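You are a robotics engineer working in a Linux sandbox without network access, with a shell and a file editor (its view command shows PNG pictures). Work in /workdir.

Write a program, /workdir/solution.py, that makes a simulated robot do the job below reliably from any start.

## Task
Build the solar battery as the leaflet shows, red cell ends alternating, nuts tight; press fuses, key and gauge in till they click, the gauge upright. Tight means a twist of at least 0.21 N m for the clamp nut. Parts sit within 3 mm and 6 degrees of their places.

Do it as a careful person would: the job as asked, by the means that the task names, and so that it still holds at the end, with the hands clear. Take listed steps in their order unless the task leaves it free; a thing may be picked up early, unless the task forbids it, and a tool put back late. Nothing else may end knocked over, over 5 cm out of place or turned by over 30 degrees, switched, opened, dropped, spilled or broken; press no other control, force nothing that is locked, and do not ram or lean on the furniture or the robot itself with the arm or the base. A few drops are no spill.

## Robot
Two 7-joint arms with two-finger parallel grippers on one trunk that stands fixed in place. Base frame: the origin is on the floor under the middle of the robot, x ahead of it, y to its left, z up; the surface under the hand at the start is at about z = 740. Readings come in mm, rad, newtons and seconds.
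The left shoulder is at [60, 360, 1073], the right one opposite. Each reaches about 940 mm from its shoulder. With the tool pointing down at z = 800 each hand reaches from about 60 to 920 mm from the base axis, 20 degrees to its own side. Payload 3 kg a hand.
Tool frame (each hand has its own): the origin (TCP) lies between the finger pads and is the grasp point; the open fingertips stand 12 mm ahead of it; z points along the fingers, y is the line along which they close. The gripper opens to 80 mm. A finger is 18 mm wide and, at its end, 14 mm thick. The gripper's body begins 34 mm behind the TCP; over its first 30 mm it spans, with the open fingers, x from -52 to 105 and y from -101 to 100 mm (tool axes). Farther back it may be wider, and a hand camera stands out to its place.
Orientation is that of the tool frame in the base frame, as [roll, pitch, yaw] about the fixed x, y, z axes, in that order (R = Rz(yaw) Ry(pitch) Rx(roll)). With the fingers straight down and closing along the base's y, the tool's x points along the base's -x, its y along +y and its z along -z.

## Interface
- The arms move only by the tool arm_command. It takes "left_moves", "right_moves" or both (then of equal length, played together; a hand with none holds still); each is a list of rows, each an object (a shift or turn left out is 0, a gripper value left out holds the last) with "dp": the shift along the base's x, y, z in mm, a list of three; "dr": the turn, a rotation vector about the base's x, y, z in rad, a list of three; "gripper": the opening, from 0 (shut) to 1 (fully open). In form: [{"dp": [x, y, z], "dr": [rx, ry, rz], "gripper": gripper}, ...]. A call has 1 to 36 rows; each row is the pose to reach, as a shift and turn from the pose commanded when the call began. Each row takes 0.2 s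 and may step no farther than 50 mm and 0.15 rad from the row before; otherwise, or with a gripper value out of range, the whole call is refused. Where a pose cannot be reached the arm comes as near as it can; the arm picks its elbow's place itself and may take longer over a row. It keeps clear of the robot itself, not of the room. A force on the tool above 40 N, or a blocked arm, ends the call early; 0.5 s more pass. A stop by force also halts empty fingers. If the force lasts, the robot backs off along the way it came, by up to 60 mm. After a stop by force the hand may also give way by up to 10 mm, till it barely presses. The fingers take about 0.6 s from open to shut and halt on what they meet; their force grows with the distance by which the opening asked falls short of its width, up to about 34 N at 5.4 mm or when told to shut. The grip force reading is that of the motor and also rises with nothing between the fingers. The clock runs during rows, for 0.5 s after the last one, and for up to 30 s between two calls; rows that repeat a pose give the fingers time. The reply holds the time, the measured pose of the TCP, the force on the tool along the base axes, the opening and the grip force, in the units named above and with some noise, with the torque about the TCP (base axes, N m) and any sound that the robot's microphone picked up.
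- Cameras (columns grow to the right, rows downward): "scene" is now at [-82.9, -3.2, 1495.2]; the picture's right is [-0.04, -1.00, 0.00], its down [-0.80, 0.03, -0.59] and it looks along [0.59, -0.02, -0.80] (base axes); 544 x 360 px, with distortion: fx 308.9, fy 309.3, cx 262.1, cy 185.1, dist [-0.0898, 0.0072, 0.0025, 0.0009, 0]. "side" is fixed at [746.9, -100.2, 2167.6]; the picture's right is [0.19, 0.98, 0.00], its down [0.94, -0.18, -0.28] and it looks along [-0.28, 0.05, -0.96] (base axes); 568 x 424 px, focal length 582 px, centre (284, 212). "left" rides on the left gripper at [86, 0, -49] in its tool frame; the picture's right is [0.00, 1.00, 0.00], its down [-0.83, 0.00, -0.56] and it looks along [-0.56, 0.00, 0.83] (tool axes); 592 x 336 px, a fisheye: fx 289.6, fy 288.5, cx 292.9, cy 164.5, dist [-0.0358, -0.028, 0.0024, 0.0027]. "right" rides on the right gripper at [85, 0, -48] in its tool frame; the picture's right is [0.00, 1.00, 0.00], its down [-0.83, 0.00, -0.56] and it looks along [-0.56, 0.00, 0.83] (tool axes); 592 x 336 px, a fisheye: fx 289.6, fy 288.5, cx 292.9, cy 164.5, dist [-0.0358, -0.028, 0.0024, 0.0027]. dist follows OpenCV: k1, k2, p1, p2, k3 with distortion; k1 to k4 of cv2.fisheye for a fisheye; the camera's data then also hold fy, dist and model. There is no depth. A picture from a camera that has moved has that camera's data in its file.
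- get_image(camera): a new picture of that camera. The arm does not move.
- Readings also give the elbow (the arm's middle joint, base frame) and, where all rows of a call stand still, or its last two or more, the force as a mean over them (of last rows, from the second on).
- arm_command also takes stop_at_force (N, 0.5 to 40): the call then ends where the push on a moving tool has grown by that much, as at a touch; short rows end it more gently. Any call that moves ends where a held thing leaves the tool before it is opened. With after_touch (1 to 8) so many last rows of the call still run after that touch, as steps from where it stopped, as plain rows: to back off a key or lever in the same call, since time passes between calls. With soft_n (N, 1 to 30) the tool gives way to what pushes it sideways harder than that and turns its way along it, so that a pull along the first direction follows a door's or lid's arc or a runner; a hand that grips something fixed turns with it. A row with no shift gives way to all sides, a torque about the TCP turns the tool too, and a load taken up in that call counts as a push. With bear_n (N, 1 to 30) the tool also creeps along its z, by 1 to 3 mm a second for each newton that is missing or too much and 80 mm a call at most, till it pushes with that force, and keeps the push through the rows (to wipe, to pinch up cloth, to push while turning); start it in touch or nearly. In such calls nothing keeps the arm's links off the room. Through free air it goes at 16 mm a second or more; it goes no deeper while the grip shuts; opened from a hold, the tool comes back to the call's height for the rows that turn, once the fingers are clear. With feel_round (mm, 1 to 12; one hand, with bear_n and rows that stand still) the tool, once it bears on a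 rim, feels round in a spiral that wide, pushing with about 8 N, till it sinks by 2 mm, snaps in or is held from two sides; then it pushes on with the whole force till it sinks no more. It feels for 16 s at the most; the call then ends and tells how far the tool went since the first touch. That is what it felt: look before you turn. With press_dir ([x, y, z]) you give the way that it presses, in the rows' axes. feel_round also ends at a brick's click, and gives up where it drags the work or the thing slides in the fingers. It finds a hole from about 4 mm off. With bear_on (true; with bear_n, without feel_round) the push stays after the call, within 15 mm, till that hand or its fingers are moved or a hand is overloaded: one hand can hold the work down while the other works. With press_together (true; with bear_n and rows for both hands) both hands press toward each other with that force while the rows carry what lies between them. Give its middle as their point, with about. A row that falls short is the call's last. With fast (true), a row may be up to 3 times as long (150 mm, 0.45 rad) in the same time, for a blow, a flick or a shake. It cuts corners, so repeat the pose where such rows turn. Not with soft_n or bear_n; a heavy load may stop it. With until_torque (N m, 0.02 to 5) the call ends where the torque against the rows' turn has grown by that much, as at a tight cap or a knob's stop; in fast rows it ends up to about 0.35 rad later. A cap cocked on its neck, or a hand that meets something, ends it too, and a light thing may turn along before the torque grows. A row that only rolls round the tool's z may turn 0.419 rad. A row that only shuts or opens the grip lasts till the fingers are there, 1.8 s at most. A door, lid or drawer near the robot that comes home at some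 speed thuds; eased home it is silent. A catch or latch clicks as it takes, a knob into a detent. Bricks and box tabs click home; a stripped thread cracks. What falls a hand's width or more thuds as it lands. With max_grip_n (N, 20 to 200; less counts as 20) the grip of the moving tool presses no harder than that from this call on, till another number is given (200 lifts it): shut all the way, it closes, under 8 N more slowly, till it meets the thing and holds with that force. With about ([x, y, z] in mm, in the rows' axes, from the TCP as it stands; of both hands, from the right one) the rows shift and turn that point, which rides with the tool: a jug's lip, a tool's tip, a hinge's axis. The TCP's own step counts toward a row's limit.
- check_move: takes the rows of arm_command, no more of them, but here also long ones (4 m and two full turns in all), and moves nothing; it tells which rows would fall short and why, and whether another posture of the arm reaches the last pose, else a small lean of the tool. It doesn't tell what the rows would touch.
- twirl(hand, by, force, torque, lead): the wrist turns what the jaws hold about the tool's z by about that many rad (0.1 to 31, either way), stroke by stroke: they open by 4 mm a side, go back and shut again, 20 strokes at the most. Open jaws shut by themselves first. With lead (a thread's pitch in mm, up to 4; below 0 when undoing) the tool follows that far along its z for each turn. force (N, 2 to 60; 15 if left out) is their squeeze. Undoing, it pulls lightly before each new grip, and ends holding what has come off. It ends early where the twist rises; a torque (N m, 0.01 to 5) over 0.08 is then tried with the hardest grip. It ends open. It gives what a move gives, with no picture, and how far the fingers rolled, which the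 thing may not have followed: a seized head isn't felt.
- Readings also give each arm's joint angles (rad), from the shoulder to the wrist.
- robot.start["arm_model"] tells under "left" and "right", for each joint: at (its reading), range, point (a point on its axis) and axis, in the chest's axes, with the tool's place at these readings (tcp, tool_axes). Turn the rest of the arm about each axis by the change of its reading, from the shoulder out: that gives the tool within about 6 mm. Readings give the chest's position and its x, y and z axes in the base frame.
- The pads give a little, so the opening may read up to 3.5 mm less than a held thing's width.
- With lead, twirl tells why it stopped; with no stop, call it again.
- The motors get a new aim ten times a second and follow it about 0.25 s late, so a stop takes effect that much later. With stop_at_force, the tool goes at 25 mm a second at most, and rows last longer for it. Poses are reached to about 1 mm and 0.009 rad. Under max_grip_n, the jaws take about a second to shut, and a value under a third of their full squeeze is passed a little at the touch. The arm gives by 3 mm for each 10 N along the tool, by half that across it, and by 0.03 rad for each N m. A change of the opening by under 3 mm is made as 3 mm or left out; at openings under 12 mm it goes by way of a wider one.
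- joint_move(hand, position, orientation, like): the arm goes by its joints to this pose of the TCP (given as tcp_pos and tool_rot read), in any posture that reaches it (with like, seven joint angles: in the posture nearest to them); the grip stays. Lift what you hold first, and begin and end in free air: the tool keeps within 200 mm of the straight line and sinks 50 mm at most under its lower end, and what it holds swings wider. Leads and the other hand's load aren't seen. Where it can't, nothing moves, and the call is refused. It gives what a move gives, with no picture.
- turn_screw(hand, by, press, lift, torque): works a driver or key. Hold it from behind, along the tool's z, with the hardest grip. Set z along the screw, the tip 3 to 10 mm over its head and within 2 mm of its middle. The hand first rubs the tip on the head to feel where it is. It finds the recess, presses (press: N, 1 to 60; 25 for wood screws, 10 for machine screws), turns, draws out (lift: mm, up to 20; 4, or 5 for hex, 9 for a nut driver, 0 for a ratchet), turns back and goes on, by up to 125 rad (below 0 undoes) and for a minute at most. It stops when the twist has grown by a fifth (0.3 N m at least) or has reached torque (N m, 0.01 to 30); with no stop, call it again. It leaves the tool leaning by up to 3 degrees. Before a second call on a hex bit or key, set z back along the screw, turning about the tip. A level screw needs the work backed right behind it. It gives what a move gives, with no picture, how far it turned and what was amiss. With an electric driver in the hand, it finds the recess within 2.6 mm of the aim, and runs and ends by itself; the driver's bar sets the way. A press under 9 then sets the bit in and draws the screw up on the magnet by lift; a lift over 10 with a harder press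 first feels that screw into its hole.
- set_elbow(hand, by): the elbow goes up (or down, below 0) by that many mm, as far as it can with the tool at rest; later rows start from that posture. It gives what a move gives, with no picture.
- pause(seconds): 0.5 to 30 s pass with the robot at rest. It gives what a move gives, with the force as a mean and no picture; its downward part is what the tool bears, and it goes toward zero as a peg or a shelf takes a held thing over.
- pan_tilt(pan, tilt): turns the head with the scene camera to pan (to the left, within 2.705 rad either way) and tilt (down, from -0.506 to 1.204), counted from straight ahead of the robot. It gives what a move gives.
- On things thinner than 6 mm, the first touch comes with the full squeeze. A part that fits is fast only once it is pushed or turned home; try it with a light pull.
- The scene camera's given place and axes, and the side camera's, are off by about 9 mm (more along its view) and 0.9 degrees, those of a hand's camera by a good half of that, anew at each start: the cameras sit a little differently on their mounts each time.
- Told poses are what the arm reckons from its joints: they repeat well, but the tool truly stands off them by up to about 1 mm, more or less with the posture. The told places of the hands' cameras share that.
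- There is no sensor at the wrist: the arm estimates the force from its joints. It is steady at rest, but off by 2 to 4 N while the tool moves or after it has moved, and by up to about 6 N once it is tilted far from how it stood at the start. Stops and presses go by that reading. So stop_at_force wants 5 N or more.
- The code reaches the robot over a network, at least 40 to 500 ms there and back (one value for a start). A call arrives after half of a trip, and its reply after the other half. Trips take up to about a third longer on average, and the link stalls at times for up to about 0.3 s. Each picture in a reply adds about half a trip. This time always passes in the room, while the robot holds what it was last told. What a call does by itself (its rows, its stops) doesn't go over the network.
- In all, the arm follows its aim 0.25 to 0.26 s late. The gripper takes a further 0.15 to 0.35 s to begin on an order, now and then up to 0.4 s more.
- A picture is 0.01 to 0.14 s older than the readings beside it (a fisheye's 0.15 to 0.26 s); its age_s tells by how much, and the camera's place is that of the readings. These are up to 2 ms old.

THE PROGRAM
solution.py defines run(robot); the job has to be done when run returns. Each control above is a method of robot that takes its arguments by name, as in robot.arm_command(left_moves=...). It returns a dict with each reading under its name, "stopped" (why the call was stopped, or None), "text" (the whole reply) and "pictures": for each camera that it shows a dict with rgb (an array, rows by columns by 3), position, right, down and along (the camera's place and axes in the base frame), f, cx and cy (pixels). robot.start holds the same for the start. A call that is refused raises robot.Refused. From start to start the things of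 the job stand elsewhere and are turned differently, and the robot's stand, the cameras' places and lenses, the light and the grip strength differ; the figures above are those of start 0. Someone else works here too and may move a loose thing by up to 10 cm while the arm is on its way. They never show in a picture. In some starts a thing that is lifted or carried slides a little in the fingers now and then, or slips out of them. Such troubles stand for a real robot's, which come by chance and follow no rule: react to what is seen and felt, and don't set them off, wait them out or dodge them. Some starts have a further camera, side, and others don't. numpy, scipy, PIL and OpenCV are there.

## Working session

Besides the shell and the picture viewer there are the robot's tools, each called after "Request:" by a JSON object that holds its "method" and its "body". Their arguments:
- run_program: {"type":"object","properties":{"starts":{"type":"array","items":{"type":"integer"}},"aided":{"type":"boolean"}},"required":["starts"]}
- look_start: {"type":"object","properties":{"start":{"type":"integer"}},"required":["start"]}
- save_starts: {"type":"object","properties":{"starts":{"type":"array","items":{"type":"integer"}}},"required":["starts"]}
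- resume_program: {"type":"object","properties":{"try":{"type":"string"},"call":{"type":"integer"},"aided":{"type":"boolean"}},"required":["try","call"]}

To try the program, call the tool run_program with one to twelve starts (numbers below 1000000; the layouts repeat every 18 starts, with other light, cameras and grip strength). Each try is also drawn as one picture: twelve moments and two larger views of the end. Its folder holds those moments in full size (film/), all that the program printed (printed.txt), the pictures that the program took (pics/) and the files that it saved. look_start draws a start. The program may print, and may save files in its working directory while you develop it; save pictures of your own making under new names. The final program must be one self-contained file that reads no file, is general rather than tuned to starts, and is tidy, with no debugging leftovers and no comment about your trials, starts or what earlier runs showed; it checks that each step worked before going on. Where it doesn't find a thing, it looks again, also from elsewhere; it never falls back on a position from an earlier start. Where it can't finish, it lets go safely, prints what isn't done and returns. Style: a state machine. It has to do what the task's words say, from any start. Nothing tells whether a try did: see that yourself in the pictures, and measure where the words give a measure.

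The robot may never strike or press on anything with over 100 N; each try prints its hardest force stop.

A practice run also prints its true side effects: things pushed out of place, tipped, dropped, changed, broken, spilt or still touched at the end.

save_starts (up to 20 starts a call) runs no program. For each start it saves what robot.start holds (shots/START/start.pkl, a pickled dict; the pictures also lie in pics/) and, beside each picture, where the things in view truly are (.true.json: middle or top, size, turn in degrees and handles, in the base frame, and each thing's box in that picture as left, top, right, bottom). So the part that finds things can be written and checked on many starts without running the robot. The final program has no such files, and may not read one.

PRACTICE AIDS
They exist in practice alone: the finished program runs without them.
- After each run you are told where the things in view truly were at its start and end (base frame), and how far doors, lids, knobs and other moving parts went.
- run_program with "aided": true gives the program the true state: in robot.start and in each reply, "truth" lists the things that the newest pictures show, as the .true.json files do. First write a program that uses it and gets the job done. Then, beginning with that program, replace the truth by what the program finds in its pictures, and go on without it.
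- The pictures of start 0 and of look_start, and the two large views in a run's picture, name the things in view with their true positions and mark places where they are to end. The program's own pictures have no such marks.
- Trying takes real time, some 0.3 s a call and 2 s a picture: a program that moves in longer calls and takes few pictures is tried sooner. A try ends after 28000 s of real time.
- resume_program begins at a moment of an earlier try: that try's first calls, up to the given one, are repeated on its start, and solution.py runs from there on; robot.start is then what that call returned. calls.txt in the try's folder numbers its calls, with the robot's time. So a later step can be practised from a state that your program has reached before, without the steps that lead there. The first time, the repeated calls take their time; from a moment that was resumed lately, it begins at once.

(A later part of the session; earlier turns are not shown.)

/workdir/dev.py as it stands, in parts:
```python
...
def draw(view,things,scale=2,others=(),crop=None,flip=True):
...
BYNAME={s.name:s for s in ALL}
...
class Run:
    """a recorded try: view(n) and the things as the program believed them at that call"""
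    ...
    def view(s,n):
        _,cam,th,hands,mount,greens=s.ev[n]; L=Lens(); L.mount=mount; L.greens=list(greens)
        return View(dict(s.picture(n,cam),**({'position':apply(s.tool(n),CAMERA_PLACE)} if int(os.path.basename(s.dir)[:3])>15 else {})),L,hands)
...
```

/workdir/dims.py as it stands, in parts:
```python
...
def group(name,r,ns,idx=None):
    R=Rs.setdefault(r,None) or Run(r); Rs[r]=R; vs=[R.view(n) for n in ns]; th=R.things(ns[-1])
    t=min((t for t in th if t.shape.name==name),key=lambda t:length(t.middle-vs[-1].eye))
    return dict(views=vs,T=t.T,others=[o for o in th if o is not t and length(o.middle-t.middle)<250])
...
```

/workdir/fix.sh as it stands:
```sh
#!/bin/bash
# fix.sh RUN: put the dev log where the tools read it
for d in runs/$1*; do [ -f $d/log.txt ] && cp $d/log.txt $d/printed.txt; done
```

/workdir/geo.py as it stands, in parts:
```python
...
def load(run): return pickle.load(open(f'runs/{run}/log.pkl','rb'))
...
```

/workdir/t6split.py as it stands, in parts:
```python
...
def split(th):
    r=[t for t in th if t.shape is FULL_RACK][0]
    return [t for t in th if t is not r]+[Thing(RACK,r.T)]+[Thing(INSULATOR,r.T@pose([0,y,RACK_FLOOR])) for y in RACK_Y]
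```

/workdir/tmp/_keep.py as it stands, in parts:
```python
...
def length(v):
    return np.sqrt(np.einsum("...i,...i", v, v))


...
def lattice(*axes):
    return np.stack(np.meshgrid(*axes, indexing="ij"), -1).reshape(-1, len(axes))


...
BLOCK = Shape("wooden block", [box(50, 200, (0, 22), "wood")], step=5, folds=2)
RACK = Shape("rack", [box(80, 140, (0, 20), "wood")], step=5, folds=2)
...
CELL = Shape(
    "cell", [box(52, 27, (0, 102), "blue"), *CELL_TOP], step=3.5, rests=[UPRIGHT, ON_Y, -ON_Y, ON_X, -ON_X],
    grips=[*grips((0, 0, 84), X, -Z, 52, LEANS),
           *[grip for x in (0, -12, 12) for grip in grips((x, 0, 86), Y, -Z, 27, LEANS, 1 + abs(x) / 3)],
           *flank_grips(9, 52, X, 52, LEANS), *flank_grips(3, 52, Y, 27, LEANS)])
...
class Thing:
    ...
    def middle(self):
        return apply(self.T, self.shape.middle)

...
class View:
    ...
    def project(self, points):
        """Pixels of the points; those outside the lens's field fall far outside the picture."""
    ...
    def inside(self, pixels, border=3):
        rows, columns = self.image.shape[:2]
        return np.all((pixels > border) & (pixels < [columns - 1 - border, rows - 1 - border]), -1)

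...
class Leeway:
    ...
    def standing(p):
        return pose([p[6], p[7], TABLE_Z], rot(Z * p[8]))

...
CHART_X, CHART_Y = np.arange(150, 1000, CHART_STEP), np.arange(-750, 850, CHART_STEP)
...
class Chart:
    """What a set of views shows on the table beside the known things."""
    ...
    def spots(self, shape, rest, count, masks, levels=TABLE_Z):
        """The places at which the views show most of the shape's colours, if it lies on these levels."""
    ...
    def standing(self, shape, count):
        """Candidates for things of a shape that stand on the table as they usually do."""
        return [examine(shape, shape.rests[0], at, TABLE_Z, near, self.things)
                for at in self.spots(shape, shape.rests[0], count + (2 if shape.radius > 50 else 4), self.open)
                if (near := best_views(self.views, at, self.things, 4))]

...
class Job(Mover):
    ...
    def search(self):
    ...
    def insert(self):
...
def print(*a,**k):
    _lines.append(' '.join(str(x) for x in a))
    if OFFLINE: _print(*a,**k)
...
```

Request:
{"method": "run_program", "body": {"starts": [66,67,68,69,70,71,72,73,74,75,76,77], "aided": true}}

```text
start 66: the program ran to its end; ended at 1292 s after 625 calls; force stops 0; side effects: none; picture: runs/023_start66/film.png
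truly, at the start (base frame, mm): battery cell middle [634.0, 369.0, 798.0], turned -160.0 degrees; battery cell middle [376.0, 146.0, 798.0], turned 0.0 degrees; battery cell middle [609.0, 156.0, 798.0], turned 7.0 degrees; battery cell middle [614.0, 239.0, 798.0], turned 59.0 degrees; insulating plate middle [467.0, 228.0, 782.0], turned -61.0 degrees; copper link middle [461.0, -295.0, 749.0], turned -97.0 degrees; insulating plate middle [488.0, 189.0, 782.0], turned -61.0 degrees; copper link middle [755.0, -41.0, 749.0], turned 78.0 degrees; insulating plate middle [510.0, 149.0, 782.0], turned -61.0 degrees; copper link middle [531.0, -228.0, 749.0], turned 29.0 degrees; red terminal middle [530.0, -276.0, 761.0], turned -95.0 degrees; black terminal middle [509.0, -508.0, 761.0], turned -67.0 degrees; pressure plate middle [415.0, -89.0, 746.0], turned 83.0 degrees; clamp nut middle [615.0, -461.0, 748.0], turned 99.0 degrees; clamp nut middle [426.0, -439.0, 748.0], turned 164.0 degrees; red fuse middle [518.0, -344.0, 744.0], turned -113.0 degrees
truly, at the end (base frame, mm): battery cell middle [619.0, -72.0, 806.0], turned -90.0 degrees; battery cell middle [619.0, -29.0, 806.0], turned 90.0 degrees; battery cell middle [619.0, -116.0, 806.0], turned 90.0 degrees; battery cell middle [620.0, 16.0, 806.0], turned -90.0 degrees; insulating plate middle [620.0, -94.0, 785.0], turned -90.0 degrees; copper link middle [605.0, -50.0, 865.0], turned -90.0 degrees; insulating plate middle [620.0, -7.0, 785.0], turned -90.0 degrees; copper link middle [635.0, -95.0, 865.0], turned 89.0 degrees; insulating plate middle [620.0, -50.0, 785.0], turned -90.0 degrees; copper link middle [636.0, -6.0, 865.0], turned 89.0 degrees; red terminal middle [606.0, 16.0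, 877.0], turned -95.0 degrees; black terminal middle [605.0, -116.0, 877.0], turned -67.0 degrees; pressure plate middle [621.0, -51.0, 881.0], turned -90.0 degrees; clamp nut middle [620.0, 60.0, 896.0], turned 76.0 degrees; clamp nut middle [620.0, -160.0, 896.0], turned 137.0 degrees; red fuse middle [540.0, 48.0, 777.0], turned -90.0 degrees
the battery is built
calls 625 cpu 78 done 20 troubles []

start 67: the program ran to its end; ended at 1389 s after 684 calls; force stops 0; side effects: none; picture: runs/023_start67/film.png
truly, at the start (base frame, mm): battery cell middle [560.0, 222.0, 798.0], turned 113.0 degrees; battery cell middle [376.0, 405.0, 798.0], turned 155.0 degrees; battery cell middle [501.0, 355.0, 798.0], turned 25.0 degrees; battery cell middle [643.0, 363.0, 798.0], turned 105.0 degrees; insulating plate middle [347.0, 311.0, 782.0], turned -66.0 degrees; copper link middle [328.0, -323.0, 749.0], turned -110.0 degrees; insulating plate middle [365.0, 270.0, 782.0], turned -66.0 degrees; copper link middle [267.0, -163.0, 749.0], turned 90.0 degrees; insulating plate middle [384.0, 229.0, 782.0], turned -66.0 degrees; copper link middle [357.0, -234.0, 749.0], turned 62.0 degrees; red terminal middle [695.0, -294.0, 761.0], turned -21.0 degrees; black terminal middle [489.0, -287.0, 761.0], turned 34.0 degrees; pressure plate middle [314.0, 17.0, 746.0], turned -81.0 degrees; clamp nut middle [759.0, -190.0, 748.0], turned -68.0 degrees; clamp nut middle [342.0, -400.0, 748.0], turned 93.0 degrees; red fuse middle [477.0, -186.0, 744.0], turned 90.0 degrees
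truly, at the end (base frame, mm): battery cell middle [519.0, 22.0, 806.0], turned 90.0 degrees; battery cell middle [520.0, -66.0, 806.0], turned 90.0 degrees; battery cell middle [520.0, 66.0, 806.0], turned -90.0 degrees; battery cell middle [519.0, -21.0, 806.0], turned -90.0 degrees; insulating plate middle [520.0, -44.0, 785.0], turned -90.0 degrees; copper link middle [535.0, -43.0, 865.0], turned -90.0 degrees; insulating plate middle [520.0, 0.0, 785.0], turned -90.0 degrees; copper link middle [534.0, 44.0, 865.0], turned 90.0 degrees; insulating plate middle [520.0, 44.0, 785.0], turned -90.0 degrees; copper link middle [505.0, 1.0, 865.0], turned 90.0 degrees; red terminal middle [506.0, 67.0, 877.0], turned -21.0 degrees; black terminal middle [505.0, -67.0, 877.0], turned 34.0 degrees; pressure plate middle [520.0, -1.0, 881.0], turned -90.0 degrees; clamp nut middle [520.0, -110.0, 896.0], turned -94.0 degrees; clamp nut middle [520.0, 110.0, 896.0], turned 72.0 degrees; red fuse middle [440.0, 97.0, 777.0], turned -90.0 degrees
cell: the left arm was stopped: stopped in row 4 (left hand): the held thing left the tool; the commanded pose is now the measured one
the battery is built
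calls 684 cpu 83 done 20 troubles [('cell', 1)]

start 68: the program ran to its end; ended at 1421 s after 661 calls; force stops 0; side effects: none; picture: runs/023_start68/film.png
truly, at the start (base frame, mm): battery cell middle [721.0, 144.0, 798.0], turned -21.0 degrees; battery cell middle [676.0, 328.0, 798.0], turned 146.0 degrees; battery cell middle [751.0, 418.0, 798.0], turned -63.0 degrees; battery cell middle [495.0, 467.0, 798.0], turned 59.0 degrees; insulating plate middle [495.0, 369.0, 782.0], turned -75.0 degrees; copper link middle [572.0, -187.0, 749.0], turned -149.0 degrees; insulating plate middle [507.0, 325.0, 782.0], turned -75.0 degrees; copper link middle [707.0, -317.0, 749.0], turned -26.0 degrees; insulating plate middle [519.0, 282.0, 782.0], turned -75.0 degrees; copper link middle [541.0, -98.0, 749.0], turned 113.0 degrees; red terminal middle [367.0, 98.0, 761.0], turned -91.0 degrees; black terminal middle [379.0, -325.0, 761.0], turned 152.0 degrees; pressure plate middle [427.0, 66.0, 746.0], turned -90.0 degrees; clamp nut middle [567.0, -251.0, 748.0], turned 23.0 degrees; clamp nut middle [470.0, -127.0, 748.0], turned 149.0 degrees; red fuse middle [517.0, -327.0, 744.0], turned 175.0 degrees
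truly, at the end (base frame, mm): battery cell middle [620.0, 34.0, 806.0], turned 90.0 degrees; battery cell middle [620.0, 122.0, 806.0], turned 90.0 degrees; battery cell middle [620.0, 78.0, 806.0], turned -90.0 degrees; battery cell middle [620.0, 166.0, 806.0], turned -90.0 degrees; insulating plate middle [620.0, 56.0, 785.0], turned -90.0 degrees; copper link middle [605.0, 101.0, 865.0], turned -90.0 degrees; insulating plate middle [620.0, 144.0, 785.0], turned 90.0 degrees; copper link middle [635.0, 57.0, 865.0], turned 90.0 degrees; insulating plate middle [620.0, 100.0, 785.0], turned -90.0 degrees; copper link middle [636.0, 143.0, 865.0], turned 90.0 degrees; red terminal middle [606.0, 166.0, 877.0], turned -91.0 degrees; black terminal middle [605.0, 34.0, 877.0], turned -28.0 degrees; pressure plate middle [620.0, 100.0, 881.0], turned -90.0 degrees; clamp nut middle [620.0, -10.0, 896.0], turned -7.0 degrees; clamp nut middle [620.0, 210.0, 896.0], turned 118.0 degrees; red fuse middle [540.0, 197.0, 777.0], turned 90.0 degrees
gauge: the gauge is not where it was
the battery is built
calls 661 cpu 88 done 20 troubles [('gauge', 1)]

start 69: the program ran to its end; ended at 1772 s after 705 calls; force stops 0; side effects: none; picture: runs/023_start69/film.png
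truly, at the start (base frame, mm): battery cell middle [461.0, 344.0, 798.0], turned 41.0 degrees; battery cell middle [413.0, 424.0, 798.0], turned 171.0 degrees; battery cell middle [650.0, 230.0, 798.0], turned -85.0 degrees; battery cell middle [573.0, 309.0, 798.0], turned -166.0 degrees; insulating plate middle [460.0, 215.0, 782.0], turned -84.0 degrees; copper link middle [308.0, -16.0, 749.0], turned -174.0 degrees; insulating plate middle [465.0, 171.0, 782.0], turned -84.0 degrees; copper link middle [609.0, -84.0, 749.0], turned 51.0 degrees; insulating plate middle [470.0, 126.0, 782.0], turned -84.0 degrees; copper link middle [677.0, -479.0, 749.0], turned 4.0 degrees; red terminal middle [279.0, -96.0, 761.0], turned -47.0 degrees; black terminal middle [335.0, -243.0, 761.0], turned 141.0 degrees; pressure plate middle [294.0, 180.0, 746.0], turned -80.0 degrees; clamp nut middle [334.0, -469.0, 748.0], turned 127.0 degrees; clamp nut middle [631.0, -212.0, 748.0], turned -143.0 degrees; red fuse middle [411.0, -264.0, 744.0], turned 47.0 degrees
truly, at the end (base frame, mm): battery cell middle [519.0, -116.0, 806.0], turned 90.0 degrees; battery cell middle [520.0, -27.0, 806.0], turned 90.0 degrees; battery cell middle [520.0, -72.0, 806.0], turned -90.0 degrees; battery cell middle [520.0, 16.0, 806.0], turned -90.0 degrees; insulating plate middle [520.0, -50.0, 785.0], turned -91.0 degrees; copper link middle [535.0, -5.0, 865.0], turned -90.0 degrees; insulating plate middle [520.0, -6.0, 785.0], turned -90.0 degrees; copper link middle [534.0, -95.0, 865.0], turned -90.0 degrees; insulating plate middle [519.0, -94.0, 785.0], turned -90.0 degrees; copper link middle [504.0, -49.0, 865.0], turned 90.0 degrees; red terminal middle [506.0,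 16.0, 877.0], turned -47.0 degrees; black terminal middle [504.0, -116.0, 877.0], turned -159.0 degrees; pressure plate middle [520.0, -51.0, 881.0], turned -90.0 degrees; clamp nut middle [519.0, -160.0, 896.0], turned 99.0 degrees; clamp nut middle [520.0, 60.0, 896.0], turned -172.0 degrees; red fuse middle [440.0, 48.0, 777.0], turned 90.0 degrees
cell: it is nowhere to be seen
the battery is built
calls 705 cpu 104 done 20 troubles [('cell', 1)]

start 70: the program ran to its end; ended at 1546 s after 747 calls; force stops 0; side effects: none; picture: runs/023_start70/film.png
truly, at the start (base frame, mm): battery cell middle [856.0, 448.0, 798.0], turned 18.0 degrees; battery cell middle [661.0, 461.0, 798.0], turned 147.0 degrees; battery cell middle [674.0, 237.0, 798.0], turned -100.0 degrees; battery cell middle [690.0, 313.0, 798.0], turned 166.0 degrees; insulating plate middle [566.0, 349.0, 782.0], turned -94.0 degrees; copper link middle [510.0, -416.0, 749.0], turned 25.0 degrees; insulating plate middle [562.0, 304.0, 782.0], turned -94.0 degrees; copper link middle [587.0, -319.0, 749.0], turned 142.0 degrees; insulating plate middle [559.0, 259.0, 782.0], turned -94.0 degrees; copper link middle [495.0, -220.0, 749.0], turned 64.0 degrees; red terminal middle [760.0, -145.0, 761.0], turned 36.0 degrees; black terminal middle [635.0, -146.0, 761.0], turned -51.0 degrees; pressure plate middle [463.0, 317.0, 746.0], turned -85.0 degrees; clamp nut middle [684.0, -407.0, 748.0], turned 31.0 degrees; clamp nut middle [507.0, -344.0, 748.0], turned -51.0 degrees; red fuse middle [763.0, -20.0, 744.0], turned -48.0 degrees
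truly, at the end (base frame, mm): battery cell middle [670.0, -16.0, 806.0], turned 90.0 degrees; battery cell middle [671.0, 72.0, 806.0], turned 90.0 degrees; battery cell middle [670.0, 117.0, 806.0], turned -90.0 degrees; battery cell middle [670.0, 28.0, 806.0], turned -90.0 degrees; insulating plate middle [670.0, 50.0, 785.0], turned 90.0 degrees; copper link middle [686.0, 7.0, 865.0], turned 90.0 degrees; insulating plate middle [670.0, 94.0, 785.0], turned -90.0 degrees; copper link middle [685.0, 94.0, 865.0], turned -90.0 degrees; insulating plate middle [671.0, 6.0, 785.0], turned -91.0 degrees; copper link middle [656.0, 51.0, 865.0], turned 90.0 degrees; red terminal middle [656.0, 116.0, 877.0], turned 36.0 degrees; black terminal middle [655.0, -16.0, 877.0], turned -52.0 degrees; pressure plate middle [670.0, 51.0, 881.0], turned -90.0 degrees; clamp nut middle [670.0, -60.0, 896.0], turned 13.0 degrees; clamp nut middle [670.0, 160.0, 896.0], turned -77.0 degrees; red fuse middle [590.0, 149.0, 777.0], turned 90.0 degrees
red fuse: the red fuse is not where it was
red fuse: it does not click
red fuse: the right arm was stopped: stopped in row 11 (right hand): the held thing left the tool; the commanded pose is now the measured one
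insulating plate: the right arm was stopped: stopped in row 5 (right hand): the held thing left the tool; the commanded pose is now the measured one
insulating plate: the left arm was stopped: stopped in row 4 (left hand): the held thing left the tool; the commanded pose is now the measured one
the battery is built
calls 747 cpu 95 done 20 troubles [('red fuse', 3), ('insulating plate', 1), ('insulating plate', 1)]

start 71: the program ran to its end; ended at 1257 s after 598 calls; force stops 0; side effects: none; picture: runs/023_start71/film.png
truly, at the start (base frame, mm): battery cell middle [566.0, 475.0, 798.0], turned 120.0 degrees; battery cell middle [501.0, 214.0, 798.0], turned 93.0 degrees; battery cell middle [655.0, 265.0, 798.0], turned -125.0 degrees; battery cell middle [529.0, 406.0, 798.0], turned -172.0 degrees; insulating plate middle [358.0, 291.0, 782.0], turned -68.0 degrees; copper link middle [324.0, -292.0, 749.0], turned 98.0 degrees; insulating plate middle [375.0, 249.0, 782.0], turned -68.0 degrees; copper link middle [623.0, 51.0, 749.0], turned -131.0 degrees; insulating plate middle [393.0, 207.0, 782.0], turned -68.0 degrees; copper link middle [632.0, -211.0, 749.0], turned 98.0 degrees; red terminal middle [281.0, -158.0, 761.0], turned -139.0 degrees; black terminal middle [409.0, -364.0, 761.0], turned -15.0 degrees; pressure plate middle [305.0, 8.0, 746.0], turned -84.0 degrees; clamp nut middle [450.0, -448.0, 748.0], turned -8.0 degrees; clamp nut middle [627.0, -338.0, 748.0], turned 158.0 degrees; red fuse middle [318.0, -393.0, 744.0], turned -119.0 degrees
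truly, at the end (base frame, mm): battery cell middle [519.0, -21.0, 806.0], turned -90.0 degrees; battery cell middle [520.0, -66.0, 806.0], turned 90.0 degrees; battery cell middle [519.0, 66.0, 806.0], turned -91.0 degrees; battery cell middle [519.0, 22.0, 806.0], turned 90.0 degrees; insulating plate middle [519.0, 0.0, 785.0], turned -90.0 degrees; copper link middle [505.0, 1.0, 865.0], turned -90.0 degrees; insulating plate middle [520.0, 44.0, 785.0], turned -90.0 degrees; copper link middle [534.0, 44.0, 865.0], turned -90.0 degrees; insulating plate middle [519.0, -44.0, 785.0], turned -90.0 degrees; copper link middle [535.0, -43.0, 865.0], turned -89.0 degrees; red terminal middle [505.0, 65.0, 877.0], turned -109.0 degrees; black terminal middle [504.0, -66.0, 877.0], turned -15.0 degrees; pressure plate middle [520.0, 0.0, 881.0], turned -90.0 degrees; clamp nut middle [519.0, -110.0, 896.0], turned -38.0 degrees; clamp nut middle [520.0, 110.0, 896.0], turned 128.0 degrees; red fuse middle [440.0, 98.0, 777.0], turned 90.0 degrees
yellow fuse: the yellow fuse is not where it was
the battery is built
calls 598 cpu 70 done 20 troubles [('yellow fuse', 1)]

start 72: the program ran to its end; ended at 1764 s after 777 calls; force stops 0; side effects: none; picture: runs/023_start72/film.png
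truly, at the start (base frame, mm): battery cell middle [319.0, 203.0, 798.0], turned -23.0 degrees; battery cell middle [402.0, 362.0, 798.0], turned 139.0 degrees; battery cell middle [584.0, 258.0, 798.0], turned 74.0 degrees; battery cell middle [509.0, 181.0, 798.0], turned -58.0 degrees; insulating plate middle [417.0, 275.0, 782.0], turned -92.0 degrees; copper link middle [606.0, -7.0, 749.0], turned -133.0 degrees; insulating plate middle [415.0, 230.0, 782.0], turned -92.0 degrees; copper link middle [283.0, 52.0, 749.0], turned 96.0 degrees; insulating plate middle [413.0, 185.0, 782.0], turned -92.0 degrees; copper link middle [462.0, -184.0, 749.0], turned -8.0 degrees; red terminal middle [440.0, -258.0, 761.0], turned -73.0 degrees; black terminal middle [418.0, -328.0, 761.0], turned -132.0 degrees; pressure plate middle [342.0, 13.0, 746.0], turned -91.0 degrees; clamp nut middle [458.0, -466.0, 748.0], turned 126.0 degrees; clamp nut middle [684.0, -277.0, 748.0], turned -178.0 degrees; red fuse middle [583.0, -472.0, 744.0], turned 82.0 degrees
truly, at the end (base frame, mm): battery cell middle [520.0, 21.0, 806.0], turned 90.0 degrees; battery cell middle [519.0, -23.0, 806.0], turned -90.0 degrees; battery cell middle [519.0, 66.0, 806.0], turned -90.0 degrees; battery cell middle [519.0, -67.0, 806.0], turned 90.0 degrees; insulating plate middle [520.0, 43.0, 785.0], turned -90.0 degrees; copper link middle [535.0, 43.0, 865.0], turned -90.0 degrees; insulating plate middle [519.0, 0.0, 785.0], turned 90.0 degrees; copper link middle [505.0, 0.0, 865.0], turned 90.0 degrees; insulating plate middle [520.0, -44.0, 785.0], turned 90.0 degrees; copper link middle [535.0, -46.0, 865.0], turned -91.0 degrees; red terminal middle [505.0, 66.0, 877.0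], turned -74.0 degrees; black terminal middle [505.0, -66.0, 877.0], turned -132.0 degrees; pressure plate middle [519.0, -1.0, 881.0], turned -90.0 degrees; clamp nut middle [520.0, 110.0, 896.0], turned 96.0 degrees; clamp nut middle [519.0, -110.0, 896.0], turned 150.0 degrees; red fuse middle [440.0, 97.0, 777.0], turned 90.0 degrees
gauge: the left arm was stopped: stopped in row 4 (left hand): the held thing left the tool; the commanded pose is now the measured one
insulating plate: the left arm was stopped: stopped in row 5 (left hand): the held thing left the tool; the commanded pose is now the measured one
cell: the left arm was stopped: stopped in row 5 (left hand): the held thing left the tool; the commanded pose is now the measured one
the battery is built
calls 777 cpu 110 done 20 troubles [('gauge', 1), ('insulating plate', 1), ('cell', 1)]

start 73: the program ran to its end; ended at 1467 s after 635 calls; force stops 0; side effects: none; picture: runs/023_start73/film.png
truly, at the start (base frame, mm): battery cell middle [580.0, 462.0, 798.0], turned -173.0 degrees; battery cell middle [707.0, 40.0, 798.0], turned 35.0 degrees; battery cell middle [603.0, 231.0, 798.0], turned 110.0 degrees; battery cell middle [692.0, 377.0, 798.0], turned 169.0 degrees; insulating plate middle [492.0, 329.0, 782.0], turned -99.0 degrees; copper link middle [463.0, -299.0, 749.0], turned -16.0 degrees; insulating plate middle [485.0, 285.0, 782.0], turned -99.0 degrees; copper link middle [487.0, -216.0, 749.0], turned 105.0 degrees; insulating plate middle [478.0, 240.0, 782.0], turned -99.0 degrees; copper link middle [801.0, -392.0, 749.0], turned -69.0 degrees; red terminal middle [441.0, -174.0, 761.0], turned 112.0 degrees; black terminal middle [710.0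, -196.0, 761.0], turned -13.0 degrees; pressure plate middle [410.0, 54.0, 746.0], turned 88.0 degrees; clamp nut middle [651.0, -493.0, 748.0], turned -6.0 degrees; clamp nut middle [389.0, -209.0, 748.0], turned -116.0 degrees; red fuse middle [492.0, -478.0, 744.0], turned -127.0 degrees
truly, at the end (base frame, mm): battery cell middle [620.0, 66.0, 806.0], turned -90.0 degrees; battery cell middle [619.0, -67.0, 806.0], turned 90.0 degrees; battery cell middle [620.0, 22.0, 806.0], turned 89.0 degrees; battery cell middle [619.0, -22.0, 806.0], turned -91.0 degrees; insulating plate middle [620.0, 43.0, 785.0], turned 90.0 degrees; copper link middle [605.0, 0.0, 865.0], turned 90.0 degrees; insulating plate middle [620.0, 0.0, 785.0], turned -90.0 degrees; copper link middle [636.0, 43.0, 865.0], turned 90.0 degrees; insulating plate middle [620.0, -44.0, 785.0], turned -90.0 degrees; copper link middle [635.0, -45.0, 865.0], turned -90.0 degrees; red terminal middle [606.0, 65.0, 877.0], turned 111.0 degrees; black terminal middle [605.0, -67.0, 877.0], turned -14.0 degrees; pressure plate middle [620.0, -1.0, 881.0], turned -91.0 degrees; clamp nut middle [619.0, -111.0, 896.0], turned -40.0 degrees; clamp nut middle [620.0, 109.0, 896.0], turned -119.0 degrees; red fuse middle [540.0, 97.0, 777.0], turned 90.0 degrees
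yellow fuse: the yellow fuse is not where it was
the battery is built
calls 635 cpu 82 done 20 troubles [('yellow fuse', 1)]

start 74: the program ran to its end; ended at 1498 s after 645 calls; force stops 0; side effects: none; picture: runs/023_start74/film.png
truly, at the start (base frame, mm): battery cell middle [639.0, 82.0, 798.0], turned -1.0 degrees; battery cell middle [574.0, 182.0, 798.0], turned -26.0 degrees; battery cell middle [440.0, 351.0, 798.0], turned 146.0 degrees; battery cell middle [735.0, 227.0, 798.0], turned -138.0 degrees; insulating plate middle [352.0, 229.0, 782.0], turned -79.0 degrees; copper link middle [430.0, -448.0, 749.0], turned -174.0 degrees; insulating plate middle [361.0, 185.0, 782.0], turned -79.0 degrees; copper link middle [527.0, -235.0, 749.0], turned -87.0 degrees; insulating plate middle [369.0, 140.0, 782.0], turned -79.0 degrees; copper link middle [451.0, -242.0, 749.0], turned -136.0 degrees; red terminal middle [479.0, -322.0, 761.0], turned 85.0 degrees; black terminal middle [322.0, -272.0, 761.0], turned -145.0 degrees; pressure plate middle [371.0, -43.0, 746.0], turned -97.0 degrees; clamp nut middle [367.0, -201.0, 748.0], turned 0.0 degrees; clamp nut middle [373.0, -286.0, 748.0], turned -170.0 degrees; red fuse middle [327.0, -126.0, 751.0], turned -97.0 degrees
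truly, at the end (base frame, mm): battery cell middle [570.0, -28.0, 806.0], turned 90.0 degrees; battery cell middle [570.0, 17.0, 806.0], turned -90.0 degrees; battery cell middle [570.0, -116.0, 806.0], turned 90.0 degrees; battery cell middle [569.0, -71.0, 806.0], turned -90.0 degrees; insulating plate middle [570.0, -94.0, 785.0], turned 90.0 degrees; copper link middle [585.0, -93.0, 865.0], turned -90.0 degrees; insulating plate middle [570.0, -50.0, 785.0], turned -90.0 degrees; copper link middle [586.0, -5.0, 865.0], turned -90.0 degrees; insulating plate middle [570.0, -6.0, 785.0], turned -90.0 degrees; copper link middle [555.0, -49.0, 865.0], turned -90.0 degrees; red terminal middle [556.0, 16.0, 877.0], turned 84.0 degrees; black terminal middle [555.0, -116.0, 877.0], turned -23.0 degrees; pressure plate middle [570.0, -51.0, 881.0], turned -90.0 degrees; clamp nut middle [570.0, 60.0, 896.0], turned -28.0 degrees; clamp nut middle [570.0, -160.0, 896.0], turned -16.0 degrees; red fuse middle [490.0, 48.0, 777.0], turned -90.0 degrees
blue fuse: the left arm was stopped: stopped in row 6 (left hand): the held thing left the tool; the commanded pose is now the measured one
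the battery is built
calls 645 cpu 90 done 20 troubles [('blue fuse', 1)]

start 75: the program ran to its end; ended at 1374 s after 635 calls; force stops 0; side effects: none; picture: runs/023_start75/film.png
truly, at the start (base frame, mm): battery cell middle [656.0, 310.0, 798.0], turned 113.0 degrees; battery cell middle [346.0, 537.0, 798.0], turned -90.0 degrees; battery cell middle [764.0, 524.0, 798.0], turned -136.0 degrees; battery cell middle [685.0, 582.0, 798.0], turned -41.0 degrees; insulating plate middle [502.0, 383.0, 782.0], turned -63.0 degrees; copper link middle [524.0, -260.0, 749.0], turned -67.0 degrees; insulating plate middle [522.0, 343.0, 782.0], turned -63.0 degrees; copper link middle [416.0, -378.0, 749.0], turned -3.0 degrees; insulating plate middle [543.0, 303.0, 782.0], turned -63.0 degrees; copper link middle [554.0, -402.0, 749.0], turned -29.0 degrees; red terminal middle [397.0, -90.0, 761.0], turned 81.0 degrees; black terminal middle [413.0, 25.0, 761.0], turned 129.0 degrees; pressure plate middle [356.0, 196.0, 746.0], turned 93.0 degrees; clamp nut middle [688.0, -208.0, 748.0], turned -122.0 degrees; clamp nut middle [612.0, -328.0, 748.0], turned -113.0 degrees; red fuse middle [507.0, -170.0, 744.0], turned 112.0 degrees
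truly, at the end (base frame, mm): battery cell middle [569.0, 123.0, 806.0], turned 90.0 degrees; battery cell middle [569.0, 79.0, 806.0], turned -90.0 degrees; battery cell middle [569.0, 34.0, 806.0], turned 90.0 degrees; battery cell middle [570.0, 166.0, 806.0], turned -90.0 degrees; insulating plate middle [569.0, 56.0, 785.0], turned -90.0 degrees; copper link middle [555.0, 100.0, 865.0], turned -90.0 degrees; insulating plate middle [570.0, 144.0, 785.0], turned -90.0 degrees; copper link middle [585.0, 56.0, 865.0], turned 90.0 degrees; insulating plate middle [569.0, 100.0, 785.0], turned -90.0 degrees; copper link middle [585.0, 144.0, 865.0], turned 90.0 degrees; red terminal middle [555.0, 166.0, 877.0], turned 80.0 degrees; black terminal middle [555.0, 34.0, 877.0], turned 124.0 degrees; pressure plate middle [569.0, 100.0, 881.0], turned -90.0 degrees; clamp nut middle [570.0, -10.0, 896.0], turned -162.0 degrees; clamp nut middle [570.0, 210.0, 896.0], turned -132.0 degrees; red fuse middle [490.0, 198.0, 777.0], turned 90.0 degrees
gauge: the right arm was stopped: stopped in row 5 (right hand): the held thing left the tool; the commanded pose is now the measured one
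link: the right arm was stopped: stopped in row 12 (right hand): the held thing left the tool; the commanded pose is now the measured one
the battery is built
calls 635 cpu 79 done 20 troubles [('gauge', 1), ('link', 1)]

start 76: the program ran to its end; ended at 1421 s after 647 calls; force stops 0; side effects: none; picture: runs/023_start76/film.png
truly, at the start (base frame, mm): battery cell middle [756.0, 428.0, 798.0], turned 35.0 degrees; battery cell middle [664.0, 361.0, 798.0], turned -102.0 degrees; battery cell middle [655.0, 420.0, 798.0], turned -60.0 degrees; battery cell middle [715.0, 654.0, 798.0], turned -124.0 degrees; insulating plate middle [517.0, 508.0, 782.0], turned -105.0 degrees; copper link middle [510.0, -32.0, 749.0], turned -12.0 degrees; insulating plate middle [505.0, 464.0, 782.0], turned -105.0 degrees; copper link middle [496.0, -98.0, 749.0], turned 135.0 degrees; insulating plate middle [493.0, 421.0, 782.0], turned -105.0 degrees; copper link middle [505.0, -223.0, 749.0], turned 176.0 degrees; red terminal middle [489.0, -321.0, 761.0], turned 5.0 degrees; black terminal middle [365.0, 50.0, 761.0], turned -173.0 degrees; pressure plate middle [449.0, 139.0, 746.0], turned -94.0 degrees; clamp nut middle [608.0, -299.0, 748.0], turned 180.0 degrees; clamp nut middle [432.0, -105.0, 748.0], turned 103.0 degrees; red fuse middle [560.0, -142.0, 744.0], turned 44.0 degrees
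truly, at the end (base frame, mm): battery cell middle [620.0, 129.0, 806.0], turned -90.0 degrees; battery cell middle [619.0, 173.0, 806.0], turned 90.0 degrees; battery cell middle [619.0, 217.0, 806.0], turned -90.0 degrees; battery cell middle [619.0, 84.0, 806.0], turned 90.0 degrees; insulating plate middle [620.0, 150.0, 785.0], turned 89.0 degrees; copper link middle [635.0, 106.0, 865.0], turned -90.0 degrees; insulating plate middle [620.0, 194.0, 785.0], turned 90.0 degrees; copper link middle [635.0, 195.0, 865.0], turned 90.0 degrees; insulating plate middle [619.0, 106.0, 785.0], turned -91.0 degrees; copper link middle [605.0, 151.0, 865.0], turned -90.0 degrees; red terminal middle [605.0, 216.0, 877.0], turned 6.0 degrees; black terminal middle [605.0, 84.0, 877.0], turned -172.0 degrees; pressure plate middle [620.0, 149.0, 881.0], turned -90.0 degrees; clamp nut middle [620.0, 40.0, 896.0], turned 148.0 degrees; clamp nut middle [620.0, 260.0, 896.0], turned 73.0 degrees; red fuse middle [540.0, 248.0, 777.0], turned -90.0 degrees
the battery is built
calls 647 cpu 74 done 20 troubles []

start 77: the program ran to its end; ended at 1386 s after 637 calls; force stops 0; side effects: none; picture: runs/023_start77/film.png
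truly, at the start (base frame, mm): battery cell middle [566.0, 379.0, 798.0], turned -122.0 degrees; battery cell middle [358.0, 354.0, 798.0], turned 60.0 degrees; battery cell middle [723.0, 554.0, 798.0], turned -124.0 degrees; battery cell middle [502.0, 548.0, 798.0], turned -58.0 degrees; insulating plate middle [449.0, 448.0, 782.0], turned -81.0 degrees; copper link middle [445.0, -217.0, 749.0], turned 111.0 degrees; insulating plate middle [455.0, 404.0, 782.0], turned -81.0 degrees; copper link middle [516.0, -324.0, 749.0], turned 128.0 degrees; insulating plate middle [462.0, 359.0, 782.0], turned -81.0 degrees; copper link middle [516.0, -133.0, 749.0], turned -130.0 degrees; red terminal middle [640.0, 103.0, 761.0], turned -24.0 degrees; black terminal middle [528.0, -70.0, 761.0], turned -39.0 degrees; pressure plate middle [361.0, 139.0, 746.0], turned -102.0 degrees; clamp nut middle [333.0, -139.0, 748.0], turned -84.0 degrees; clamp nut middle [672.0, -201.0, 748.0], turned -23.0 degrees; red fuse middle [460.0, -65.0, 744.0], turned -31.0 degrees
truly, at the end (base frame, mm): battery cell middle [569.0, 216.0, 806.0], turned -90.0 degrees; battery cell middle [569.0, 84.0, 806.0], turned 90.0 degrees; battery cell middle [570.0, 128.0, 806.0], turned -90.0 degrees; battery cell middle [569.0, 172.0, 806.0], turned 90.0 degrees; insulating plate middle [569.0, 150.0, 785.0], turned -90.0 degrees; copper link middle [585.0, 106.0, 865.0], turned 90.0 degrees; insulating plate middle [569.0, 194.0, 785.0], turned 90.0 degrees; copper link middle [555.0, 151.0, 865.0], turned 91.0 degrees; insulating plate middle [569.0, 106.0, 785.0], turned -90.0 degrees; copper link middle [584.0, 194.0, 865.0], turned -91.0 degrees; red terminal middle [554.0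, 216.0, 877.0], turned 66.0 degrees; black terminal middle [555.0, 84.0, 877.0], turned -38.0 degrees; pressure plate middle [569.0, 150.0, 881.0], turned -90.0 degrees; clamp nut middle [569.0, 260.0, 896.0], turned -103.0 degrees; clamp nut middle [570.0, 40.0, 896.0], turned -55.0 degrees; red fuse middle [489.0, 248.0, 777.0], turned -90.0 degrees
yellow fuse: the yellow fuse is not where it was
the battery is built
calls 637 cpu 81 done 20 troubles [('yellow fuse', 1)]
```

```bash
cd /workdir && cp -r src old/src_run023 && ./fix.sh 023; grep -v "^    case\|in hand" runs/023_start69/printed.txt | grep -B9 -A5 "nowhere" | cut -c1-190; echo; grep -v "^    case" runs/023_start70/printed.txt | grep -B9 -A4 "does not click" | cut -c1-190; python3 - <<'E'
import pickle,json
d=pickle.load(open('runs/023_start70/rec.pkl','rb'))
names={}
for _,_,r in d['log']:
    for t in r.get('truth',[]): names[t['name']]=t
print(list(names)); print(names.get('clamp nut'))
E
ls runs/023_start70 runs/023_start70/film
```

```text
    check [ 0.02 -0.61  0.05] [-0.6 -0.2 -0.7] 0.86 [0.84 1.  ] [14364.  4493.]
@314 insulating plate at [469. 125. 783.] left w58 p[ 0.  0. 69.] z[ 0.   -0.15 -0.99] to [519. -95. 748.] yaw -1.6 cpu 61
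    sight 316 [ 0.3  0.2 -0.7] [ 0.  -0.   0.1] 0.55 
    sight 318 [0.1 0.2 0.3] [ 0.1 -0.   0.1] 0.59 
    sight 321 [0.  0.  0.6] [-0.5 -0.  -0.1] 0.56 
    sunk [ 0.01 -0.47 -0.16] [-0.8 -0.9  0.6]
    check [-0.06  0.37 -0.2 ] [ 0.8 -0.3  0.2] 0.87 [0.86 0.99] [9359. 6326.]
    MISSING ['cell']
    MISSING ['cell']
cell: it is nowhere to be seen
    MISSING ['cell']
    FOUND cell [413. 424. 799.] up [ 0. -0.  1.] 0.84
@386 cell at [573. 308. 799.] left w52 p[ 0.  0. 96.] z[ 0.  0. -1.] to [519.  15. 748.] yaw -1.6 cpu 78
    sight 389 [-0.9 -0.3 -1.5] [ 0.   0.1 -0.1] 0.9 
    sight 391 [0.  0.1 0.8] [-0.1  0.2  0.2] 0.87 

    sight 73 [-0.   0.1 -0.1] [ 0.2 -0.1 -0.2] 0.83 
    sight 76 [-0.1 -0.3  0.4] [-0.7  0.5  0.1] 0.76 
    in hand 80 [-0.3  0.4 -0. ] roll 0.0 0.71 -0.23 
    in hand 85 [-0.   0.4 -0. ] roll 0.0 0.44 0.11 
    in hand 87 [0.  0.2 3.2] roll 0.0 0.33 0.18 SLID
    sunk [0.29 0.32 8.24] [0.1 1.7 0.4]
      [90] arm_command: the right went: [-3.2, 2.3, -4.3]
    felt [-2.81  2.42  4.04] [0.7 2.8 5.1]
    pressed [ -1.61   2.32 -14.16] [3.1 0.  9.2]
red fuse: it does not click
    in hand 97 [-0.1 -0.4 -0. ] roll 0.0 0.4 -0.08 
    FOUND red fuse [456.   0. 744.] up [-1.  0. -0.] 0.82
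@113 red fuse at [456.   0. 744.] right w29 p[-9.  0. 12.] z[1. 0. 0.] > w29 p[ 0.  0. 36.] z[-0.15 -0.   -0.99] to [590. 148. 760.] yaw 0.0 cpu 36
    sight 115 [-0.7  0.2  0.7] [ 0.  -0.1  0.7] 0.84 
['battery cell', 'insulating plate', 'copper link', 'red terminal', 'black terminal', 'pressure plate', 'clamp nut', 'red fuse']
{'name': 'clamp nut', 'centre': [670.0, 160.0, 896.0], 'size': [30.0, 30.0, 17.0], 'yaw': -77.0, 'tilt': 0, 'foot_top_z': [887.0, 904.0]}
runs/023_start70:
calls.txt
film
film.png
log.txt
pics
printed.txt
rec.pkl
solution.py

runs/023_start70/film:
00_0s.png
01_43s.png
02_120s.png
03_170s.png
04_250s.png
05_346s.png
06_542s.png
07_745s.png
08_921s.png
09_1078s.png
10_1341s.png
11_1546s.png
```

```bash
cd /workdir && export OMP_NUM_THREADS=1 OPENBLAS_NUM_THREADS=1; head -5 runs/023_start69/printed.txt | cut -c1-170; grep -l "MISSING" runs/023*/printed.txt; cat t29.py | head -30; cat > t38.py <<'E'
# per-view colour shares of the checks
import glob,re,sys,numpy as np,collections
out=collections.defaultdict(list)
for f in sum((glob.glob(f'runs/{a}*/printed.txt') for a in sys.argv[1:]),[]):
    for l in open(f):
        if l[0]=='@': name=re.match(r'@\d+ (.*?) at',l).group(1)
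        if l.startswith('    check'):
            a=[np.array(x.split(),float) for x in re.findall(r'\[(.*?)\]',l)]; q=float(re.search(r'\] ([\d.]+) \[',l).group(1))
            out[name].append((q,min([s for s,c in zip(a[2],a[3]) if c>400],default=1),np.abs(a[0]).max(),np.abs(a[1]).max()))
for k,v in out.items(): v=np.array(v); print(k,len(v),'q min',v[:,0].min(),'share',np.sort(v[:,1])[:3],'off',v[:,2].max(),'deg',np.sort(v[:,3])[-3:])
E
python3 t38.py 023
```

```text
    MISSING ['cell']
@42 red fuse at [ 411. -265.  744.] right w29 p[-12.   0.  17.] z[0.9  0.   0.43] > w9 p[ 0. -1. 33.] z[ 0.    0.43 -0.9 ] to [439.  47. 760.] yaw -1.6 cpu 31
    sight 45 [-0.1  0.7 -0. ] [-0.  -0.1 -0.2] 0.85 
    sight 47 [0.  0.2 0.2] [-0.1 -0.2 -0.2] 0.81 
    sight 50 [ 0.1 -0.1 -0.1] [-0.  -0.1 -0.1] 0.76 
runs/023_start69/printed.txt
# the survey offline on recorded runs, with the current finder
from dev import *
import dev
dev.note=lambda *a:None
for name in sys.argv[1:]:
    R=Run(name); n1=min(R.snaps); ns=[n for n in sorted(R.ev) if n<=n1]; d=R.snaps[n1]
    views=[]
    for n in ns:
        v=R.view(n); v.lens.mount=d['arms'][R.ev[n][1]=='left']['mount']; views.append(v)
    old=[Thing(BYNAME[k],T) for k,T,f in d['things']]; t0=time.time()
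    j=Job.__new__(Job); j.steps=leaflet_steps(); j.step=j.steps[0]; j.lost=[]; j.arms=[]; j.case=old[0]
    chart=Chart(views,old[:2])
    chart.find([PRESSURE_PLATE, FULL_RACK, BLOCK] + [CELL] * 4)
    chart.find([LINK] * 3 + [GAUGE, KEY, NUT, NUT, *FUSES.values()])
    chart.find(list(TERMINALS.values()))
    j.things,j.on_table=chart.things,chart.on_table&~chart.clutter()
    for thing in list(j.things):
        if thing.shape is FULL_RACK:
            thing.shape = RACK; j.things += [Thing(INSULATOR, thing.T @ pose([0, y, RACK_FLOOR])) for y in RACK_Y]
    j.discover(views)
    worst=[]
    for t in j.things[2:]:
        o=min((o for o in old if o.shape is t.shape),key=lambda o:length(o.middle-t.middle)); e=pose_error(t.shape,t.T,o.T)
        if length(e[:3])>1 or length(e[3:])>0.04: worst.append((t.shape.name,e.round(2)))
    print(name,len(j.things),len(old),round(time.time()-t0),worst)
red fuse 12 q min 0.8 share [0.9 0.9 0.9] off 1.65 deg [2.  2.2 2.2]
blue fuse 12 q min 0.5 share [0.1  0.5  0.53] off 1.11 deg [0.9 0.9 1.1]
yellow fuse 12 q min 0.66 share [0.42 0.46 0.5 ] off 1.17 deg [1.  1.1 1.5]
key 12 q min 0.6 share [0.61 0.63 0.66] off 1.38 deg [1.3 1.3 1.4]
gauge 12 q min 0.81 share [0.86 0.88 0.88] off 1.66 deg [1. 2. 2.]
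insulating plate 36 q min 0.78 share [0.78 0.79 0.81] off 1.73 deg [1.2 1.2 1.6]
cell 48 q min 0.66 share [0.66 0.66 0.67] off 2.01 deg [1.2 1.3 1.6]
link 36 q min 0.69 share [0.74 0.75 0.75] off 2.23 deg [1.4 1.4 1.8]
red terminal 12 q min 0.67 share [0.87 0.92 0.92] off 1.2 deg [0.9 1.  1.4]
black terminal 12 q min 0.64 share [0.91 0.92 0.94] off 1.44 deg [0.9 1.1 1.4]
pressure plate 12 q min 0.84 share [0.95 0.96 0.97] off 1.11 deg [1.1 1.4 1.6]
nut 24 q min 0.73 share [0.87 0.88 0.89] off 1.54 deg [1.1 1.2 1.4]
```

```bash
cd /workdir && export OMP_NUM_THREADS=1 OPENBLAS_NUM_THREADS=1; cat > tmp/q.py <<'E'
import sys; sys.path.insert(0,'/workdir')
from dev import *
import dev
dev.note=lambda *a:None
R=Run('023_start69'); n1=min(R.snaps); ns=[n for n in sorted(R.ev) if n<=n1]; d=R.snaps[n1]
views=[]
for n in ns:
    v=R.view(n); v.lens.mount=d['arms'][R.ev[n][1]=='left']['mount']; v.n=n; views.append(v)
old=[Thing(BYNAME[k],T) for k,T,f in d['things']]
print([(t.shape.name,t.middle.round()) for t in old if t.shape in (CELL,RACK,BLOCK)])
chart=Chart(views,old[:2]); p=np.array([413,424,799.])
k=np.argmin(length(lattice(CHART_X,CHART_Y)-p[:2])); print('on table',chart.on_table[k])
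print([a.round() for a in chart.spots(CELL,CELL.rests[0],6,chart.open)])
print([(t.middle.round(),round(t.quality,2)) for t in chart.standing(CELL,4)])
sel=[v for v in views if v.inside(v.project(p))][:6]
im=[cv2.resize(draw(v,[t for t in old if t.shape is CELL],1),None,fx=0.75,fy=0.75) for v in sel]
im+= [0*im[0]]*(6-len(im)); cv2.imwrite('tmp/a.png',np.vstack([np.hstack(im[:3]),np.hstack(im[3:])])[...,::-1]); print([v.n for v in sel])
E
python3 tmp/q.py
```

```text
[('wooden block', array([ 550., -325.,  751.])), ('cell', array([460., 344., 799.])), ('rack', array([464., 170., 750.])), ('cell', array([573., 308., 798.])), ('cell', array([649., 229., 798.]))]
on table True
[array([405., 400., 817.]), array([665., 230., 817.]), array([575., 285., 817.]), array([630., 245., 817.]), array([465., 325., 817.]), array([ 260., -390.,  817.])]
[(array([460., 344., 799.]), 0.86), (array([650., 229., 799.]), 0.76), (array([573., 308., 798.]), 0.8), (array([649., 229., 798.]), 0.78), (array([460., 343., 799.]), 0.86), (array([ 242., -372.,  799.]), 0.22)]
[23, 25, 32, 34, 36]
```

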